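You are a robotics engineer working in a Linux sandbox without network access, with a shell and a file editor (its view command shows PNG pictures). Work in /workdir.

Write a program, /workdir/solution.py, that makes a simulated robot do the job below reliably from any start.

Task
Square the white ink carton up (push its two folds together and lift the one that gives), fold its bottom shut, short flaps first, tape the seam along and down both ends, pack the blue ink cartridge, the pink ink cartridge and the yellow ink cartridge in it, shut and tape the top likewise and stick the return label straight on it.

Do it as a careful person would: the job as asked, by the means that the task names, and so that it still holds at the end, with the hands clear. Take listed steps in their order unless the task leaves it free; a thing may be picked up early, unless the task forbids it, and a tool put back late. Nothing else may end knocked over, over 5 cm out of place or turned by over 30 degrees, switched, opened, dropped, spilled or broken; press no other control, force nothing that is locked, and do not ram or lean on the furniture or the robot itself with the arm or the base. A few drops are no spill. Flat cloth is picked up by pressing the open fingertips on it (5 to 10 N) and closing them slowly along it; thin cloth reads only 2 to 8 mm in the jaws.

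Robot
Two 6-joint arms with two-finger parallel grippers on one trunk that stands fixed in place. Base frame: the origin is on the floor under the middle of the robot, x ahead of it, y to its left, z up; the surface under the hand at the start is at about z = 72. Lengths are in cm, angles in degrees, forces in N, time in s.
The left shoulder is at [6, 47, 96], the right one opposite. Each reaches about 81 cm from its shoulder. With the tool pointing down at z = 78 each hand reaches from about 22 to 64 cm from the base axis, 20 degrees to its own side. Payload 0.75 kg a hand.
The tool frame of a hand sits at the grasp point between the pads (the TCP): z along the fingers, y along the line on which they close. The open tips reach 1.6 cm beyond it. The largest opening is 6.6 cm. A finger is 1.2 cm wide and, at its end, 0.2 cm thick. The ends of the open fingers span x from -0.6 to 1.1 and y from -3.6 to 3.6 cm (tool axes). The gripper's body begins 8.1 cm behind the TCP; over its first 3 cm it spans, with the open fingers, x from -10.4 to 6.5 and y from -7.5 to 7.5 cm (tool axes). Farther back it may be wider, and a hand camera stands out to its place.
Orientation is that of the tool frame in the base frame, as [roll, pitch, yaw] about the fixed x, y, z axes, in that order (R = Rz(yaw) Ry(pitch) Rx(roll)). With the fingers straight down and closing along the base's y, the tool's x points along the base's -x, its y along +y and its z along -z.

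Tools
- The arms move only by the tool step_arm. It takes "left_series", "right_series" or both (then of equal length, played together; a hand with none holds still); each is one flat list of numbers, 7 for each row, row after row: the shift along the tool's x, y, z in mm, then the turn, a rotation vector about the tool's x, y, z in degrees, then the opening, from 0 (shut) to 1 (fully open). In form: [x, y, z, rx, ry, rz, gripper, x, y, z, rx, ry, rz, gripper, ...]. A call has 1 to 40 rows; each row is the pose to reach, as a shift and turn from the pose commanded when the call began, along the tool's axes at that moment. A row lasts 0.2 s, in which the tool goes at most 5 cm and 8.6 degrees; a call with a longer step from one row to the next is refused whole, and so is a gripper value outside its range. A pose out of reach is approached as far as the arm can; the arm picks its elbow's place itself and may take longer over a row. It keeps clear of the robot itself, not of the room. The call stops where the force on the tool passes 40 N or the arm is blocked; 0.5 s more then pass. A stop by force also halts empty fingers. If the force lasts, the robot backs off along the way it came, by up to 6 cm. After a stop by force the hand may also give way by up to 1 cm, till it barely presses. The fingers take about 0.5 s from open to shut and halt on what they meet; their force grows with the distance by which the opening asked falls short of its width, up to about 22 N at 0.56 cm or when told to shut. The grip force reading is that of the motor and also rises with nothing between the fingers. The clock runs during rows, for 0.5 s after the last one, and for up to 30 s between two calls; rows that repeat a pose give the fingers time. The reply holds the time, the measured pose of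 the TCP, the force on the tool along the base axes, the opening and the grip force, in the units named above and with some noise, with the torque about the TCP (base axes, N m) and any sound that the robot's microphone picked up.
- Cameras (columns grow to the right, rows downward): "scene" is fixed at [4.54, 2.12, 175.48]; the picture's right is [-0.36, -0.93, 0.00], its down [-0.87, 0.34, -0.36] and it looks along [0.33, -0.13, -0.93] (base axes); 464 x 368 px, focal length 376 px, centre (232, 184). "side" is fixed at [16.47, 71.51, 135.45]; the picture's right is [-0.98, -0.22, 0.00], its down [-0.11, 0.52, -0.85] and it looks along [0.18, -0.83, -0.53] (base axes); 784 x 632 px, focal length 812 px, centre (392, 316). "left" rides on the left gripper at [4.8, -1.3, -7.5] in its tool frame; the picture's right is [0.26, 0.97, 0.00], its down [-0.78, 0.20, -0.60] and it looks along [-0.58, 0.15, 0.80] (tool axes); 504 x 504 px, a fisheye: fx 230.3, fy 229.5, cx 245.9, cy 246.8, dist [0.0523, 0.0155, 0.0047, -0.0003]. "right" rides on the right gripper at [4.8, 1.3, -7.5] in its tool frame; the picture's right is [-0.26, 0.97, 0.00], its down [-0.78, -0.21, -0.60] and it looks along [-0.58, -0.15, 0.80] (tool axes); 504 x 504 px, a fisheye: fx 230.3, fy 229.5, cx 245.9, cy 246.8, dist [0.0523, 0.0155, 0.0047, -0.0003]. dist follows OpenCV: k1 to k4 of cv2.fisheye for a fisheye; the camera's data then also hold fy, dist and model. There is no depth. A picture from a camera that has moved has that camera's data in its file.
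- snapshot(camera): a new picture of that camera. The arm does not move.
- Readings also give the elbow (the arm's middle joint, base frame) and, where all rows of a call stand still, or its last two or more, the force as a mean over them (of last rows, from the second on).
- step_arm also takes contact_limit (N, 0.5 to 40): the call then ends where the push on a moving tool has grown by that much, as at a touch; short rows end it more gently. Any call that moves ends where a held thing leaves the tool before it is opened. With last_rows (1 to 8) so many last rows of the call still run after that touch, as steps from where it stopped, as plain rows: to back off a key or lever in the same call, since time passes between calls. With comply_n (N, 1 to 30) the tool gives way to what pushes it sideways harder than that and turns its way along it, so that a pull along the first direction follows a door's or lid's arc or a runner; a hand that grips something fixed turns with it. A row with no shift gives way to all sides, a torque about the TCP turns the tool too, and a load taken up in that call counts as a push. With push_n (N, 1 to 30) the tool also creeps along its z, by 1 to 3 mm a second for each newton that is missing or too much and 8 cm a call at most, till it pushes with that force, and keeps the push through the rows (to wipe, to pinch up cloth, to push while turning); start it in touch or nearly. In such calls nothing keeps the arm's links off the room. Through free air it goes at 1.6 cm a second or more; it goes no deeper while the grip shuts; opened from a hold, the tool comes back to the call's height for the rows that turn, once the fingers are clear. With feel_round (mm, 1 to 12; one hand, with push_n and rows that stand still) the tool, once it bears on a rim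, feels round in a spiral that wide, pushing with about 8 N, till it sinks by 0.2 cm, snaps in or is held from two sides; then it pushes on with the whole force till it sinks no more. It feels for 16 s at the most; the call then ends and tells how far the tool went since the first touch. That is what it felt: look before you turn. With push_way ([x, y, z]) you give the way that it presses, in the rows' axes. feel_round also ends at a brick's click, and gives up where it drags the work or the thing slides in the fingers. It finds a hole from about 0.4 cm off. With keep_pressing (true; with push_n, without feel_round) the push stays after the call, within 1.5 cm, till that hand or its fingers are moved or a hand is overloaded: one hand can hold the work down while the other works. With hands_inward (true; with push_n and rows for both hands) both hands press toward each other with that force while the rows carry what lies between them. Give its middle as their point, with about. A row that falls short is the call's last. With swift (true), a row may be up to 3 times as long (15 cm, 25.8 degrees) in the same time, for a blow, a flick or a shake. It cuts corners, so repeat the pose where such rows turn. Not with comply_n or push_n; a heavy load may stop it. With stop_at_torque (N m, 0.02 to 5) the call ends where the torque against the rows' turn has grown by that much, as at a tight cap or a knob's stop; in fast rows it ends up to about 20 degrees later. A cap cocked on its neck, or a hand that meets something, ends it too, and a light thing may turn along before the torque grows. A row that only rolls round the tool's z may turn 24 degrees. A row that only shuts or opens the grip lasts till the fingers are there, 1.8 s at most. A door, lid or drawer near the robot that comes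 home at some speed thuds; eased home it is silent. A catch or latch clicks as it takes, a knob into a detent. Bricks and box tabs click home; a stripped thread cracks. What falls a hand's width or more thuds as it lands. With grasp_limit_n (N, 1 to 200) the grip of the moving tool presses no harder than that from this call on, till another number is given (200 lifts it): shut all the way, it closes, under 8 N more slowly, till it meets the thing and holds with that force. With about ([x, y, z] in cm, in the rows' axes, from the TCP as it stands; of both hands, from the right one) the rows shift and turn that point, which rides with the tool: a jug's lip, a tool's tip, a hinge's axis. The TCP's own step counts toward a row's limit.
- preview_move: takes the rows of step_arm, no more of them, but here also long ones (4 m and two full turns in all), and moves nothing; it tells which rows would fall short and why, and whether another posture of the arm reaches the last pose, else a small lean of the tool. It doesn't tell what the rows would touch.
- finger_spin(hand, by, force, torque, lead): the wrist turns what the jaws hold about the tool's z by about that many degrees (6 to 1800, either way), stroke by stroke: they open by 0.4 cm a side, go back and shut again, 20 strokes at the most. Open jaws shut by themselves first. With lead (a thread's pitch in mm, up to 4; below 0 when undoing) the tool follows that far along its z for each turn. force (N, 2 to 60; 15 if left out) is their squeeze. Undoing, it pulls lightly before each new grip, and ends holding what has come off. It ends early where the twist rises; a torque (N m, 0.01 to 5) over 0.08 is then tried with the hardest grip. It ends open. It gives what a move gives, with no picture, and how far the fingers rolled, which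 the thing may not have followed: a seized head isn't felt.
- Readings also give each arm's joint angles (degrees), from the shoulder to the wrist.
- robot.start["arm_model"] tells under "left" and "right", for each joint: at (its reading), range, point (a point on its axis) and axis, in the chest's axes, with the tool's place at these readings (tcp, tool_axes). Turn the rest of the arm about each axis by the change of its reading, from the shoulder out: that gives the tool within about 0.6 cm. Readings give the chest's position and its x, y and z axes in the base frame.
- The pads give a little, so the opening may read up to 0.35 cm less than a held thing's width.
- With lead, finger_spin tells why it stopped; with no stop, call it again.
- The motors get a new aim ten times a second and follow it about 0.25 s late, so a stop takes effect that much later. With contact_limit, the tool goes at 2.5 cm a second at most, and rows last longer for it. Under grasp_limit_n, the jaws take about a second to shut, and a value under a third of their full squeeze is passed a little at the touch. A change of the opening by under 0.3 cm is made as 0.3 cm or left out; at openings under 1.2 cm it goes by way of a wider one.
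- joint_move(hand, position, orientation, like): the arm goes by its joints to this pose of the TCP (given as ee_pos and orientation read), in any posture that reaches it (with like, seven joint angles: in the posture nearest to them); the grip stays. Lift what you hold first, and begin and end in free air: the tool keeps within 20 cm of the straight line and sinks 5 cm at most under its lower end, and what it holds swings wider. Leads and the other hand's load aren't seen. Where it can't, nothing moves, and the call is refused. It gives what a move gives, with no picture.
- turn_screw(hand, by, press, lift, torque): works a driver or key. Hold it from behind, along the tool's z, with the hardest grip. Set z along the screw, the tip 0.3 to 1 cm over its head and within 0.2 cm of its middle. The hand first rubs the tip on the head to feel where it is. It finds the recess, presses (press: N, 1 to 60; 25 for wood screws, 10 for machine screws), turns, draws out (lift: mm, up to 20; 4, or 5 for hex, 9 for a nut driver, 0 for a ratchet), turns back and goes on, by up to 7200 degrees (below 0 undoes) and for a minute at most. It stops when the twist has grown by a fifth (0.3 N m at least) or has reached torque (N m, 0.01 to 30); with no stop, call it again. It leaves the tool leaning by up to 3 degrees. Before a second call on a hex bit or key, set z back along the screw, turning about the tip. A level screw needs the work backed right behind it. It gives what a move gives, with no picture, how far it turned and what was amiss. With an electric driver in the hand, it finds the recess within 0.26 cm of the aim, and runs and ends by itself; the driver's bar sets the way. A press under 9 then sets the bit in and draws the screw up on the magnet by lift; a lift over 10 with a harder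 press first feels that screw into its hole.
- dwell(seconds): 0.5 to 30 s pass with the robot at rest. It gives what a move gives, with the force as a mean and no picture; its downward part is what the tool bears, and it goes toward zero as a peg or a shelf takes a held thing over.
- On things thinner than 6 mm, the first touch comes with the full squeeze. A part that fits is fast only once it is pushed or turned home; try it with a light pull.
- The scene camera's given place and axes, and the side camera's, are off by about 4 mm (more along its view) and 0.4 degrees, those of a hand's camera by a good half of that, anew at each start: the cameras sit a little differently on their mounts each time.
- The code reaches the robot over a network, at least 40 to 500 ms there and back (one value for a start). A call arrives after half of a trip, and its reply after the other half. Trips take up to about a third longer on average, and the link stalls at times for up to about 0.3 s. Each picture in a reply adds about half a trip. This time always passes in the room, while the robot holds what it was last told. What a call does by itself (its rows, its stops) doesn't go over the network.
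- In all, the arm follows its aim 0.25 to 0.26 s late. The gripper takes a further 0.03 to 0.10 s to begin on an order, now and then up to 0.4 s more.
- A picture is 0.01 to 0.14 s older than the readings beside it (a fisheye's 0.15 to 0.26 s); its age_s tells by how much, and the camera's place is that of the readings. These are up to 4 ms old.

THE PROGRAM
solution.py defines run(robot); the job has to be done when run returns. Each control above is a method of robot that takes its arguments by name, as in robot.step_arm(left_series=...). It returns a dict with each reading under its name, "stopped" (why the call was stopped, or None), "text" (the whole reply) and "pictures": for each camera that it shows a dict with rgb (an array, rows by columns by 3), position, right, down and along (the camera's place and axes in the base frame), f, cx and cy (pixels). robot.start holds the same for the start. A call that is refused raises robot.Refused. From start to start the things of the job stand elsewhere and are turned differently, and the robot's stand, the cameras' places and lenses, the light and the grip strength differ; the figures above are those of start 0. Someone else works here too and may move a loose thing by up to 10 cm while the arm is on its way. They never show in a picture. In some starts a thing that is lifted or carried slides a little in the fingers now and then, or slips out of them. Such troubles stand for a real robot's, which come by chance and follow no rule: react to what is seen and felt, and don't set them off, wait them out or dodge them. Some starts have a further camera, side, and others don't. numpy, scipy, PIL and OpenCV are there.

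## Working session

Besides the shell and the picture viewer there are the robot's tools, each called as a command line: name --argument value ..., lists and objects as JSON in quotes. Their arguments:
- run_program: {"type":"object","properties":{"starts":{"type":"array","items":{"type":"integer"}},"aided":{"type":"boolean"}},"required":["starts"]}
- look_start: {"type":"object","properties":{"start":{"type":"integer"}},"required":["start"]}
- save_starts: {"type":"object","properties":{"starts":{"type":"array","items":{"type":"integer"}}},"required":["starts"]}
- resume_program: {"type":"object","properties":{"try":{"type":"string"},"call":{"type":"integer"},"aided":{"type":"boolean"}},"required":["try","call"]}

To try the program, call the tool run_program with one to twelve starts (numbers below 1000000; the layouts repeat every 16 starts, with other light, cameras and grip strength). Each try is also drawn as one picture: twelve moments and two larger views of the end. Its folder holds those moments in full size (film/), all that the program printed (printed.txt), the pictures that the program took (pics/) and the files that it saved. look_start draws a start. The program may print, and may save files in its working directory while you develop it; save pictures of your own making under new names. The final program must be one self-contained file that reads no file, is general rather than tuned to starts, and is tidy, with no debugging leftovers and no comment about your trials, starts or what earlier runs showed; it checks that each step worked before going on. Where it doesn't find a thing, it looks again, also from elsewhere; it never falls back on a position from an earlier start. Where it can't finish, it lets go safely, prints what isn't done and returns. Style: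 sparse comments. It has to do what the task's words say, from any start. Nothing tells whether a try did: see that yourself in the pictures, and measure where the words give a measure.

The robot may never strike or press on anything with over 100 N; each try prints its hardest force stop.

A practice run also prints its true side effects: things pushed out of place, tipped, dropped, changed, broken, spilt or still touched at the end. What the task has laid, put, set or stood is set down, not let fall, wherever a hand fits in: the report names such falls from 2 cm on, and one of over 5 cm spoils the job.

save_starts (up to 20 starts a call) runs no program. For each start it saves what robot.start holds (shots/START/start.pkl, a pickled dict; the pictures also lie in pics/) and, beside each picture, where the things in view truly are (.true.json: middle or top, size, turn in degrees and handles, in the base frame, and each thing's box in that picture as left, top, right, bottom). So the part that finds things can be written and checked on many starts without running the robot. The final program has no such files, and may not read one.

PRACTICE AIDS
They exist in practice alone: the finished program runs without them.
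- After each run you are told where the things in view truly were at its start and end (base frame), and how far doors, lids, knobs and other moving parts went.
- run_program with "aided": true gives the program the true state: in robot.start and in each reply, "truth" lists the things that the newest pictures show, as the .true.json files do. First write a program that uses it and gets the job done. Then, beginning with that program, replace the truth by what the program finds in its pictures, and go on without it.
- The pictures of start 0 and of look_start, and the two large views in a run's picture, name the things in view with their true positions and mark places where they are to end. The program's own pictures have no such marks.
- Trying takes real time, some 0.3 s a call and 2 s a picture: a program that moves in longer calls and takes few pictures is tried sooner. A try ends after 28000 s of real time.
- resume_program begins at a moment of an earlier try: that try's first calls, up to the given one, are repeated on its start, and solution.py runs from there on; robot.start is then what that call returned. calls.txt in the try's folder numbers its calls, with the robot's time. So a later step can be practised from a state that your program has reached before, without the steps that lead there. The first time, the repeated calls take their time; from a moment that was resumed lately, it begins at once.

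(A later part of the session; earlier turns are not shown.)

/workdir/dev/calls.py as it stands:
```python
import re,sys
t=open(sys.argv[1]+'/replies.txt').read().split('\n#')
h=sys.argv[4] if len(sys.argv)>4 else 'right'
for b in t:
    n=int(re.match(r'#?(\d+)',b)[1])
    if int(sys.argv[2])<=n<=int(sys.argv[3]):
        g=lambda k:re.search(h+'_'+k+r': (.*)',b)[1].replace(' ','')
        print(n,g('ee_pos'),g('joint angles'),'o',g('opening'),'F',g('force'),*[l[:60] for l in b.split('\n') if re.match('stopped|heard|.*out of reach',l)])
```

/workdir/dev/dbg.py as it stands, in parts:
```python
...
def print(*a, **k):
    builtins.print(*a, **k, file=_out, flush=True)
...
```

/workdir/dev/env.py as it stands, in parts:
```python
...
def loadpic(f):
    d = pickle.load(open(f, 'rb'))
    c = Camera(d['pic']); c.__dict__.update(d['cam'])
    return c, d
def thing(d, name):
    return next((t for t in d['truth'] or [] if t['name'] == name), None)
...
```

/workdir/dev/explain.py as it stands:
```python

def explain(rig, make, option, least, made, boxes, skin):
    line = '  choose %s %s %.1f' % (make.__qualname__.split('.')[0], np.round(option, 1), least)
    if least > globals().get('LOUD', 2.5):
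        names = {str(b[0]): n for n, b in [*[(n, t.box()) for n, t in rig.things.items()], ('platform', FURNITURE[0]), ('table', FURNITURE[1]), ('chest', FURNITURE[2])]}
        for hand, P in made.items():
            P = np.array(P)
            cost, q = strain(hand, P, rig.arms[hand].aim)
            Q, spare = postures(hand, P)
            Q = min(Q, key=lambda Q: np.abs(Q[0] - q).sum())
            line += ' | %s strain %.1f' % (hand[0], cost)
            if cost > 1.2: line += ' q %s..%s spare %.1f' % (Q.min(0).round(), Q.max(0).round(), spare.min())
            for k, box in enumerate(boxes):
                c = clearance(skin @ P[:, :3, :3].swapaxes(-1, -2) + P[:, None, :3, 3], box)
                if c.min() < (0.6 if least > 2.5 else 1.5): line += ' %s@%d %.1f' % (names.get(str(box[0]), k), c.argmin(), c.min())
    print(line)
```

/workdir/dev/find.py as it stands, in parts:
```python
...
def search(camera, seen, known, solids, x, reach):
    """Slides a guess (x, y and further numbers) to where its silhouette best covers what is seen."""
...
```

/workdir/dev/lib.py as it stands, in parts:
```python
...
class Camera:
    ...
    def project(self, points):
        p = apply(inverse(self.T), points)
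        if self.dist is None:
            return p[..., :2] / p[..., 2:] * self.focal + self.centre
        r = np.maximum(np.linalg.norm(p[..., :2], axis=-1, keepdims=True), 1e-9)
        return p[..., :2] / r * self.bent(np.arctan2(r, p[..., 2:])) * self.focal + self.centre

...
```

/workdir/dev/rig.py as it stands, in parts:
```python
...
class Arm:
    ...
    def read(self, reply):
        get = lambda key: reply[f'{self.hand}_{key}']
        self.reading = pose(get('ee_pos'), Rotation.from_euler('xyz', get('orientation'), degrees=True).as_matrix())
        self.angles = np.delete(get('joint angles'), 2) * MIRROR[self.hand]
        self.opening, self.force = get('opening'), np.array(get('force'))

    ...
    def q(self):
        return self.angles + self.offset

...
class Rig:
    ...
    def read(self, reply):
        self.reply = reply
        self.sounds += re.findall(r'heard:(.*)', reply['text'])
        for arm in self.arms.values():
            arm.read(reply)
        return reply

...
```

```bash
cd /workdir; python3 - <<'E'
exec(open('/workdir/dev/env.py').read())
cam,d=loadpic('runs/085_start3/p286_scene.pkl')
t=thing(d,'blue tape gun'); print(t)
p=cam.project(np.array(t['centre'])).astype(int)
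im=cam.rgb[max(0,p[1]-60):p[1]+70,p[0]-70:p[0]+70,::-1]
a=cv2.resize(im,None,fx=5,fy=5,interpolation=cv2.INTER_CUBIC)
cam,d=loadpic(sorted(glob.glob('runs/085_start3/p02*scene.pkl'))[0])
print(thing(d,'blue tape gun'))
im=cam.rgb[max(0,p[1]-60):p[1]+70,p[0]-70:p[0]+70,::-1]
b=cv2.resize(im,None,fx=5,fy=5,interpolation=cv2.INTER_CUBIC)
cv2.imwrite('/tmp/a.png',np.hstack([b,a]))
E
python3 dev/calls.py runs/085_start3 273 283 right | cut -c1-200; grep -h -B3 -A1 'not in the hand' runs/08[56]_start*/out.txt | cut -c1-200
```

```text
{'name': 'blue tape gun', 'centre': [39.7, -39.5, 76.9], 'size': [30.7, 12.5, 5.8], 'yaw': 17.0, 'tilt': 90, 'foot_top_z': [65.6, 88.3], 'handles': [[30.8, -42.2, 75.2]]}
{'name': 'blue tape gun', 'centre': [46.2, -47.3, 74.9], 'size': [30.7, 12.5, 5.8], 'yaw': -2.0, 'tilt': 0, 'foot_top_z': [72.0, 77.8], 'handles': [[36.7, -48.7, 74.9]]}
275 [3.99,-26.51,150.53] [144.8,-27.4,0.0,46.7,-51.2,87.2,27.5] o 2.15 F [-1.1,1.2,-10.0] right hand out of reach, approached as far as the arm can: r
276 [4.65,-27.64,151.32] [137.7,-27.1,0.0,42.4,-42.2,87.5,24.0] o 2.15 F [1.0,0.3,-12.8]
277 [47.06,-38.09,114.64] [13.8,-4.3,0.0,82.5,-3.4,75.3,144.8] o 2.15 F [1.6,0.3,-0.6]
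278 [47.59,-48.97,97.67] [-3.8,10.4,0.0,92.7,2.4,73.6,168.6] o 0.0 F [-0.5,0.5,-0.5] heard: thud stopped in row 15 (right hand): the held thing left the tool
279 [47.31,-48.98,96.64] [-3.8,11.6,0.0,93.1,2.3,74.0,168.4] o 0.0 F [2.0,-0.9,-0.9]
280 [47.32,-48.98,96.66] [-3.8,11.6,0.0,93.1,2.3,74.0,168.4] o 0.0 F [1.1,-1.1,-2.5]
281 [42.46,-49.12,75.13] [-4.0,26.6,0.0,120.1,2.4,29.5,167.6] o 0.0 F [1.5,-1.2,9.7]
282 [42.45,-49.15,75.14] [-4.0,26.6,0.0,120.2,2.2,29.5,168.0] o 5.3 F [-2.2,-0.6,12.9]
283 [41.43,-48.64,84.21] [-3.5,12.5,0.0,118.9,2.1,46.7,168.9] o 5.3 F [-1.4,0.2,-1.3]
  choose pack [-90   5   0   1   0] 1.2
confirm q0.89 blue c 24.2,-34.0,4.2 err -0.1,-0.0,1.2 | off -0.1,0.3,1.3 right
385gripped l 29.6,52.2,108.2 lag 0.2,-0.1,-0.2 F -0,1,-1 | r 24.0,-33.3,75.3 lag 0.2,0.1,-0.1 F -1,-2,1 |  C=[43.5, -3.2, 77.2]/-52/90 bb=90 bt=-34 fb=90 lb=96 LW=87 rb=93 rt=-48
Again: the blue cartridge is not in the hand.
ck round 390 t 975 real 1851
--
confirm q0.88 blue c 21.2,-42.9,3.5 err -0.4,0.1,1.5 | off -0.4,0.2,2.5 right
  !! 395 ["right hand out of reach, approached as far as the arm can: row 4 (row 4: the arm would meet the robot's body; short by 0.6 cm and 0.0 degrees)"]
396gripped l 29.7,52.2,108.2 lag 0.2,-0.1,-0.2 F -1,-0,0 | r 21.6,-42.3,80.1 lag -0.1,0.2,-0.6 F 1,0,-1 |  C=[43.5, -3.2, 77.2]/-52/90 bb=90 bt=-34 fb=90 lb=96 LW=87 rb=93 rt=-48
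Again: the blue cartridge is not in the hand.
ck round 401 t 1001 real 1887
--
confirm q0.89 blue c 21.3,-43.0,1.4 err -0.3,-0.0,-0.6 | off -0.2,0.1,0.5 right
  !! 406 ["right hand out of reach, approached as far as the arm can: row 4 (row 4: the arm would meet the robot's body; short by 0.6 cm and 0.0 degrees)"]
407gripped l 29.7,52.2,108.2 lag 0.2,-0.1,-0.2 F -1,-0,-0 | r 21.3,-42.3,80.8 lag 0.2,0.1,-0.6 F -1,0,1 |  C=[43.5, -3.2, 77.2]/-52/90 bb=90 bt=-34 fb=90 lb=96 LW=87 rb=93 rt=-48
Again: the blue cartridge is not in the hand.
ck round 412 t 1027 real 1924
--
confirm q0.88 blue c 21.3,-43.1,2.0 err -0.3,-0.1,-0.0 | off -0.3,0.1,1.2 right
  !! 417 ["right hand out of reach, approached as far as the arm can: row 4 (row 4: the arm would meet the robot's body; short by 0.6 cm and 0.0 degrees)"]
418gripped l 29.7,52.2,108.2 lag 0.2,-0.1,-0.2 F 0,-0,1 | r 21.2,-42.3,80.7 lag 0.4,0.1,-0.5 F 1,0,-1 |  C=[43.5, -3.2, 77.2]/-52/90 bb=90 bt=-34 fb=90 lb=96 LW=87 rb=93 rt=-48
Again: the blue cartridge is not in the hand.
ck round 423 t 1053 real 1961
--
confirm q0.88 blue c 21.2,-43.0,2.1 err -0.4,-0.0,0.1 | off -0.3,0.2,1.3 right
  !! 428 ["right hand out of reach, approached as far as the arm can: row 4 (row 4: the arm would meet the robot's body; short by 0.9 cm and 0.0 degrees)"]
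429gripped l 29.7,52.2,108.2 lag 0.2,-0.1,-0.2 F -0,1,1 | r 21.2,-42.4,80.9 lag 0.4,0.1,-0.7 F 0,0,-1 |  C=[43.5, -3.2, 77.2]/-52/90 bb=90 bt=-34 fb=90 lb=96 LW=87 rb=93 rt=-48
Again: the blue cartridge is not in the hand.
ck round 434 t 1078 real 1997
--
confirm q0.89 blue c 21.3,-43.0,1.5 err -0.3,-0.0,-0.5 | off -0.3,0.2,0.7 right
  !! 439 ["right hand out of reach, approached as far as the arm can: row 4 (row 4: the arm would meet the robot's body; short by 1.2 cm and 0.0 degrees)"]
440gripped l 29.7,52.2,108.2 lag 0.2,-0.1,-0.2 F -0,0,-0 | r 21.1,-42.3,81.8 lag 0.4,0.1,-1.5 F 2,1,1 |  C=[43.5, -3.2, 77.2]/-52/90 bb=90 bt=-34 fb=90 lb=96 LW=87 rb=93 rt=-48
Again: the blue cartridge is not in the hand.
ck round 445 t 1103 real 2030
--
confirm q0.89 blue c 21.2,-43.1,2.2 err -0.4,-0.1,0.2 | off -0.3,0.1,1.4 right
  !! 450 ["right hand out of reach, approached as far as the arm can: row 5 (row 5: the arm would meet the robot's body; short by 1.3 cm and 0.0 degrees)"]
451gripped l 29.7,52.2,108.2 lag 0.2,-0.1,-0.2 F -0,-0,-0 | r 21.2,-42.3,81.3 lag 0.4,0.1,-2.9 F 0,-1,-0 |  C=[43.5, -3.2, 77.2]/-52/90 bb=90 bt=-34 fb=90 lb=96 LW=87 rb=93 rt=-48
Again: the blue cartridge is not in the hand.
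ck round 456 t 1129 real 2064
--
  choose pack [ 90   5   0   0 180] 0.4
confirm q0.92 pink c 41.7,-33.7,10.7 err 0.4,0.2,1.7 | off -0.3,0.2,0.3 right
423gripped l 29.7,52.0,108.2 lag 0.1,0.1,-0.2 F 0,-1,-0 | r 42.0,-33.9,75.1 lag 0.1,0.0,0.1 F -0,0,-0 |  C=[44.4, -2.5, 77.6]/-52/91 bb=88 bt=-36 fb=88 ft=-42 lb=94 rb=90 rt=-51
Again: the pink cartridge is not in the hand.
ck round 428 t 1178 real 2184
--
  choose gun_path [-10  10] 2.2
  !! 516 ['stopped in row 8 (right hand): the held thing left the tool; the commanded pose is now the measured one']
ck gun 519 t 1448 real 2694
Again: the gun is not in the hand.
ck round 522 t 1455 real 2707
--
confirm q0.90 blue c 24.8,-34.2,181.6 err 0.5,-0.2,-1.4 | off 0.2,0.2,-0.6 right
368gripped l 29.7,51.9,108.0 lag 0.2,0.1,0.1 F 0,1,0 | r 24.8,-33.3,75.2 lag -0.3,-0.1,-0.0 F -2,-2,3 |  C=[43.5, -2.8, 77.2]/-53/90 bb=90 bt=-35 fb=90 lb=92 LW=87 rb=90 rt=-48
  !! 370 ['stopped in row 5 (right hand): the held thing left the tool; the commanded pose is now the measured one']
Again: the blue cartridge is not in the hand.
ck round 374 t 853 real 1617
--
  choose gun_path [-10   0] 2.1
  !! 538 ['stopped in row 10 (right hand): the held thing left the tool; the commanded pose is now the measured one']
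ck gun 541 t 1400 real 2762
Again: the gun is not in the hand.
ck round 544 t 1405 real 2772
--
confirm q0.94 pink c 31.3,-33.9,-6.1 err 0.3,0.1,-4.1 | off 0.1,0.5,-5.0 right
459gripped l 29.8,52.0,108.1 lag 0.1,0.1,-0.1 F 1,-1,-0 | r 31.1,-35.9,75.2 lag 0.0,-0.0,-0.0 F -2,-1,0 |  C=[45.3, 0.4, 77.2]/-53/90 bb=90 bt=-36 fb=90 lb=94 LW=87 rb=90 rt=-49
  TOPPLE
Again: the pink cartridge is not in the hand.
ck round 469 t 1163 real 2375
--
  choose pack [-90.   14.    0.   -1.5   0. ] 1.7
confirm q0.93 yellow 55.2,-33.7,61.6 err -0.8,-0.1,-0.4 | off -1.0,0.2,-6.0 right
501gripped l 29.8,52.0,108.2 lag 0.1,0.1,-0.2 F -0,0,0 | r 57.5,-34.6,75.4 lag 0.0,0.0,-0.2 F 0,-0,-0 |  C=[47.0, 1.4, 77.2]/-54/90 bb=90 bt=-38 fb=90 ft=-38 rb=90 rt=-47
Again: the yellow cartridge is not in the hand.
ck round 505 t 1268 real 2588
```

View /tmp/a.png

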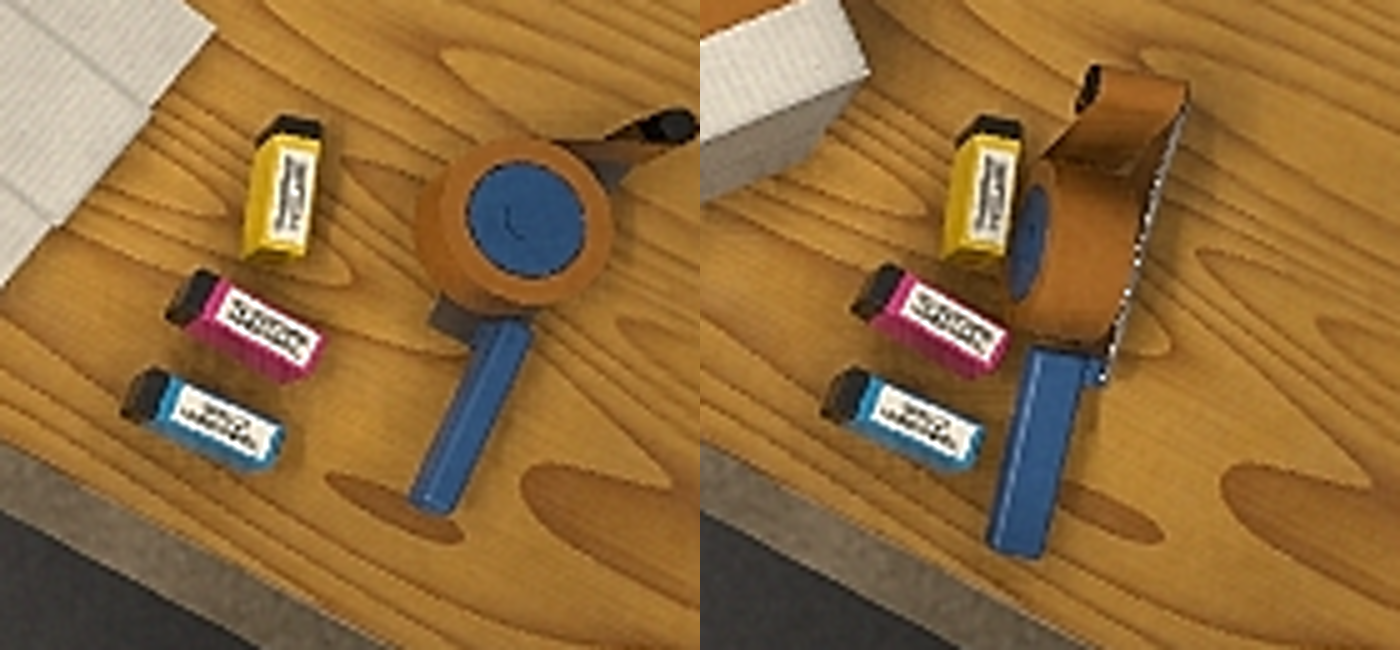

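```bash
cd /workdir; cat > dev/wild.py <<'E'
import re,sys
for d in sys.argv[1:]:
    out=[]
    for blk in open(d+'/replies.txt').read().split('\n#')[1:]:
        n=int(blk.split('\n')[0])
        for h in ('left','right'):
            p=re.search(h+r'_ee_pos: (\[.*?\])',blk); q=re.search(h+r'_joint angles: (\[.*?\])',blk)
            if p:
                p=eval(p[1]); q=eval(q[1])
                if p[2]>128 or abs(q[0])>100: out.append('%d%s z%d q%d'%(n,h[0],p[2],q[0]))
    print(d[5:], ' '.join(out)[:300])
E
python3 dev/wild.py runs/086_start* runs/085_start*; grep -c 'no route' runs/086_start*/out.txt | tr '\n' ' '; grep -h '!!' runs/086_start{24,27,31,19,23,25,0}/out.txt | sed -E 's/[0-9.-]+/N/g' | cut -c1-150 | sort | uniq -c | sort -rn | head -20
```

```text
086_start0 
086_start17 
086_start19 
086_start20 
086_start21 
086_start23 
086_start24 331r z135 q-13 616r z139 q53 617r z137 q45 618r z136 q44 619r z133 q41
086_start25 277r z102 q100 287r z99 q100
086_start26 
086_start27 346r z129 q3
086_start30 
086_start31 286r z137 q-8
085_start0 
085_start1 327r z130 q3
085_start10 278r z129 q0
085_start12 281r z152 q172 282r z151 q131
085_start13 268r z128 q-14
085_start2 298r z150 q172 299r z150 q141
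085_start3 275r z150 q144 276r z151 q137
085_start4 
085_start5 323r z128 q-18
085_start6 288r z128 q-16
085_start7 
085_start9 
runs/086_start0/out.txt:0 runs/086_start17/out.txt:0 runs/086_start19/out.txt:1 runs/086_start20/out.txt:0 runs/086_start21/out.txt:0 runs/086_start23/out.txt:0 runs/086_start24/out.txt:1 runs/086_start25/out.txt:0 runs/086_start26/out.txt:0 runs/086_start27/out.txt:1 runs/086_start30/out.txt:0 runs/086_start31/out.txt:1      17   !! N ['stopped in row N (left hand): the held thing left the tool; the commanded pose is now the measured one']
     11   !! N ['stopped in row N (right hand): the held thing left the tool; the commanded pose is now the measured one']
      6   !! N ['right hand out of reach, approached as far as the arm can: row N (row N: joint N at its end (N is at the shoulder); short by N cm and N degre
      6   !! N ["right hand out of reach, approached as far as the arm can: row N (row N: the arm can't take that pose from this posture; short by N cm and N 
      4   !! no route right N
      1   !! refused
      1   !! not found pink cartridge scene True N
      1   !! not found pink cartridge scene False N
      1   !! not found pink cartridge left True N
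      1   !! not found pink cartridge left False N
      1   !! not found blue cartridge scene True N
      1   !! not found blue cartridge scene False N
      1   !! not found blue cartridge right False N
      1   !! not found blue cartridge left True N
      1   !! not found blue cartridge left False N
      1   !! limits right [  N   N  N   N   N N] [ N   N N N  N N]
      1   !! limits right [  N   N  N   N   N  N] [ N   N N N  N  N]
      1   !! limits right [  N    N  N  N    N N] [  N    N  N  N    N N]
      1   !! limits right [  N    N  N  N     N N] [  N    N   N  N    N N]
```

```bash
cd /workdir; grep -h -B1 -A2 'no route' runs/086_start*/out.txt | cut -c1-170; python3 dev/calls.py runs/086_start31 283 290 right | cut -c1-120;  python3 dev/calls.py runs/085_start12 279 286 right | cut -c1-120; grep -B2 -A3 'not found pink cartridge scene False' runs/086_start*/out.txt | cut -c1-180;  grep -B2 -A5 'not found blue cartridge scene False' runs/086_start*/out.txt | cut -c1-180
```

```text
545taped l 39.9,-3.5,91.5 lag 0.1,-0.2,0.0 F -4,4,-2 | r 22.2,7.3,104.5 lag -0.5,0.4,0.3 F 0,-3,-6 |  C=[43.9, -3.6, 77.2]/-41/90 bb=90 bt=90 fb=90 ft=90 lb=92 lt=91 LW=8
  !! no route right 0.17363275977365022
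ck round 553 t 1332 real 2729
find q0.96 carton 39.0,-10.0,138.7,92.0,90,90,90,90 err 0.2,-0.6,-0.3,2.0,nan,nan,nan,nan | off -0.3,0.6,-0.3 
--
613taped l 39.8,-3.4,91.3 lag 0.1,-0.1,0.2 F -3,4,-1 | r 22.0,8.7,105.3 lag 0.1,0.4,-0.5 F 1,1,-5 |  C=[43.9, -3.1, 77.2]/-41/90 bb=90 bt=90 fb=90 ft=90 lb=90 lt=96 LW=87
  !! no route right 1.0650589361999743
  !! refused
  !! 617 ["right hand out of reach, approached as far as the arm can: row 4 (row 4: the arm can't take that pose from this posture; short by 0.4 cm and 2.0 degrees)"]
--
655taped l 40.1,-4.1,90.9 lag -0.1,0.3,0.6 F 4,-2,-1 | r 21.4,7.4,104.6 lag -0.3,0.6,0.3 F -0,-1,-5 |  C=[44.0, -4.1, 77.2]/-41/90 bb=90 bt=90 fb=90 ft=90 lb=95 lt=94 LW=
  !! no route right 0.10291381763093321
ck round 663 t 1764 real 3689
find q0.93 carton 39.2,-10.3,139.4,91.4,90,90,90,90 err 0.3,-0.4,0.4,1.4,nan,nan,nan,nan | off -0.1,0.3,0.1 
--
552taped l 40.5,-3.6,91.1 lag -0.3,-0.1,0.4 F -1,1,-1 | r 22.0,8.1,105.4 lag -0.1,0.4,-0.5 F -0,-1,-5 |  C=[43.7, -4.2, 77.2]/-41/90 bb=90 bt=90 fb=90 ft=90 lb=94 lt=96 L
  !! no route right 0.11976534337295419
ck round 560 t 1302 real 2702
find q0.94 carton 39.3,-10.0,139.2,92.0,90,90,90,90 err 0.6,0.0,0.2,2.0,nan,nan,nan,nan | off -0.4,0.6,0.0 
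283 [20.94,7.1,113.88] [91.5,15.7,0.0,81.8,-75.9,57.6,41.4] o 1.98 F [0.0,3.3,-3.0]
286 [35.82,-57.32,137.35] [-8.5,-30.9,0.0,81.8,-19.6,60.0,147.5] o 1.94 F [3.6,-0.4,-0.9]
287 [55.69,-49.81,93.86] [-3.7,32.4,0.0,65.9,1.1,84.5,162.8] o 1.94 F [-1.4,-0.5,-4.5]
288 [56.58,-49.7,96.04] [-2.7,32.4,0.0,61.6,-0.8,87.1,163.1] o 1.94 F [-2.9,0.0,-7.3]
289 [51.24,-49.7,74.4] [-3.1,39.7,0.0,94.5,-1.1,45.5,163.2] o 1.91 F [2.2,-0.9,-2.2]
290 [51.12,-49.64,74.29] [-3.1,39.7,0.0,94.8,-0.9,45.4,162.7] o 5.33 F [0.8,0.5,0.9]
281 [5.84,-26.89,152.05] [172.0,-27.8,0.0,48.0,-85.1,92.6,24.9] o 2.18 F [0.0,6.3,-6.3] right hand out of reach, approac
282 [5.53,-25.91,151.54] [131.6,-27.5,0.0,47.5,-43.8,81.3,19.2] o 2.18 F [0.6,-1.8,-13.3]
283 [43.06,-36.15,114.32] [20.9,-9.1,0.0,87.8,-9.1,77.7,138.2] o 2.16 F [-0.8,0.6,-0.1]
284 [42.36,-49.32,96.72] [-2.1,3.9,0.0,103.3,-2.9,73.4,166.9] o 2.16 F [-1.1,-0.6,-3.9]
285 [36.99,-48.86,74.24] [-2.6,23.9,0.0,129.5,-2.9,26.5,167.0] o 2.16 F [0.4,-1.8,3.1]
286 [36.79,-48.79,74.16] [-2.5,23.9,0.0,129.8,-2.9,26.5,166.6] o 5.28 F [1.7,0.2,1.5]
runs/086_start19/out.txt-ck round 385 t 943 real 1859
runs/086_start19/out.txt-find q0.93 carton 38.6,-5.8,128.3,91.1,-49,-43,-52,-35 err 0.2,-0.7,0.3,1.1,nan,nan,nan,nan | off 0.0,0.0,-0.1 
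runs/086_start19/out.txt:  !! not found pink cartridge scene False 0.076563776
runs/086_start19/out.txt-  !! not found pink cartridge scene True 0.36822814
runs/086_start19/out.txt-  !! not found pink cartridge left False 0.0
runs/086_start19/out.txt-  !! not found pink cartridge left True 0.0
runs/086_start19/out.txt-survey q1.02 label 50.5,25.0,-2.4 err 0.2,-0.5,-2.4 | off 0.5,-5.0,-2.4 
runs/086_start19/out.txt-survey q0.79 gun 59.8,-53.4,357.4 err -0.4,-0.5,-0.6 | off -0.2,-13.4,357.4 
runs/086_start19/out.txt:  !! not found blue cartridge scene False 0.0
runs/086_start19/out.txt-  !! not found blue cartridge scene True 0.23927134
runs/086_start19/out.txt-  !! not found blue cartridge left False 0.0
runs/086_start19/out.txt-  !! not found blue cartridge left True 0.0
runs/086_start19/out.txt-  !! not found blue cartridge right False 0.0
runs/086_start19/out.txt-find q0.79 blue c 28.3,-33.5,19.8 err -1.0,0.5,16.8 | off -16.7,-8.5,19.8 True
```

```bash
cd /workdir; ls dev | tr '\n' ' '; wc -l dev/{lib,rig,calib,see,find,things,job,dbg}.py; cat dev/go.sh; cat dev/e58.py; cat dev/e59.py
```

```text
a1.py a2.py a3.py a4.py a5.py a6.py a7.py a8.py a9.py base0.py calib.py calls.py crop.py dbg.py e1.py e10.py e11.py e12.py e13.py e14.py e15.py e16.py e17.py e18.py e19.py e2.py e20.py e21.py e22.py e23.py e24.py e25.py e26.py e27.py e28.py e29.py e3.py e30.py e31.py e32.py e33.py e34.py e35.py e36.py e37.py e38.py e39.py e3b.py e4.py e40.py e41.py e42.py e43.py e44.py e45.py e46.py e47.py e48.py e49.py e5.py e50.py e51.py e52.py e53.py e54.py e55.py e56.py e57.py e58.py e59.py e6.py e7.py e8.py e9.py ed.py env.py explain.py find.py find0.py go.sh ik.py job.py job_073.py job_077.py job_078.py job_081.py job_084.py job_085.py job_mid.py job_old.py last.sh legs.py lib.py o.sh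 ov.py rig.py rig0.py rig1.py rig_073.py rig_084.py rig_085.py see.py sheet.py show.sh things.py things_085.py truth.py view.py walls.py wild.py wy.py   170 dev/lib.py
  378 dev/rig.py
  121 dev/calib.py
   83 dev/see.py
  124 dev/find.py
  261 dev/things.py
  799 dev/job.py
  122 dev/dbg.py
 2058 total
#!/bin/bash
cd /workdir; cat dev/lib.py dev/rig.py dev/calib.py dev/see.py dev/find.py dev/things.py dev/job.py dev/dbg.py dev/explain.py dev/truth.py "$@" > solution.py; python3 -m py_compile solution.py
def run(robot):
    for k, n in ((1, 9), (2, 6), (3, 4), (4, 3), (5, 11), (6, 4), (7, 4), (8, 3)):
        STEPS[k] = (*STEPS[k][:2], n)
    rig = Rig(robot)
    rig.has_side = 'side' in robot.start['pictures']
    for k, (name, step, rounds) in enumerate(STEPS):
        print('####', k, name)
        def timed(rig):
            if time.time() - T0 > 4500: raise Failed('real time')
            return step(rig)
        try: persist(rig, timed, rounds)
        except Failed as why: return print('FAILED', why)
        if k in (3, 7): peek(rig)
        rig.save('after %d' % k)
def run(robot):
    for k, n in ((1, 9), (2, 6), (3, 4), (4, 3), (5, 11), (6, 4), (7, 4), (8, 3)):
        STEPS[k] = (*STEPS[k][:2], n)
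    rig = Rig(robot)
    rig.has_side = 'side' in robot.start['pictures']
    yellow = [t['centre'] for t in robot.start.get('truth') or [] if t['name'].startswith('yellow')]
    if yellow and abs(yellow[0][0] - 37.7) + abs(yellow[0][1] + 34) < 0.5:
        plain, n = check_hold, [0]
        def topple(rig, width):
            n[0] += 'cartridge' in rig.held
            if n[0] == 6 and 'cartridge' in rig.held:
                print('  TOPPLE')
                T = rig.right.goal
                rig.go(right=shifted(T, -4 * Z) @ pose(R=rot(X, 0)), speed=1.5)
                rig.go(right=shifted(T, -4 * Z) @ pose(R=rot(X, 42)), speed=1.5)
                rig.jaws(right=1); rig.go(right=T); rig.jaws(right=0)
            n[0] += n[0] == 3
            plain(rig, width)
        globals()['check_hold'] = topple
    for k, (name, step, rounds) in enumerate(STEPS):
        print('####', k, name)
        def timed(rig):
            if time.time() - T0 > 4000: raise Failed('real time')
            return step(rig)
        try: persist(rig, timed, rounds)
        except Failed as why: return print('FAILED', why)
        if k in (3, 7): peek(rig)
        rig.save('after %d' % k)
```

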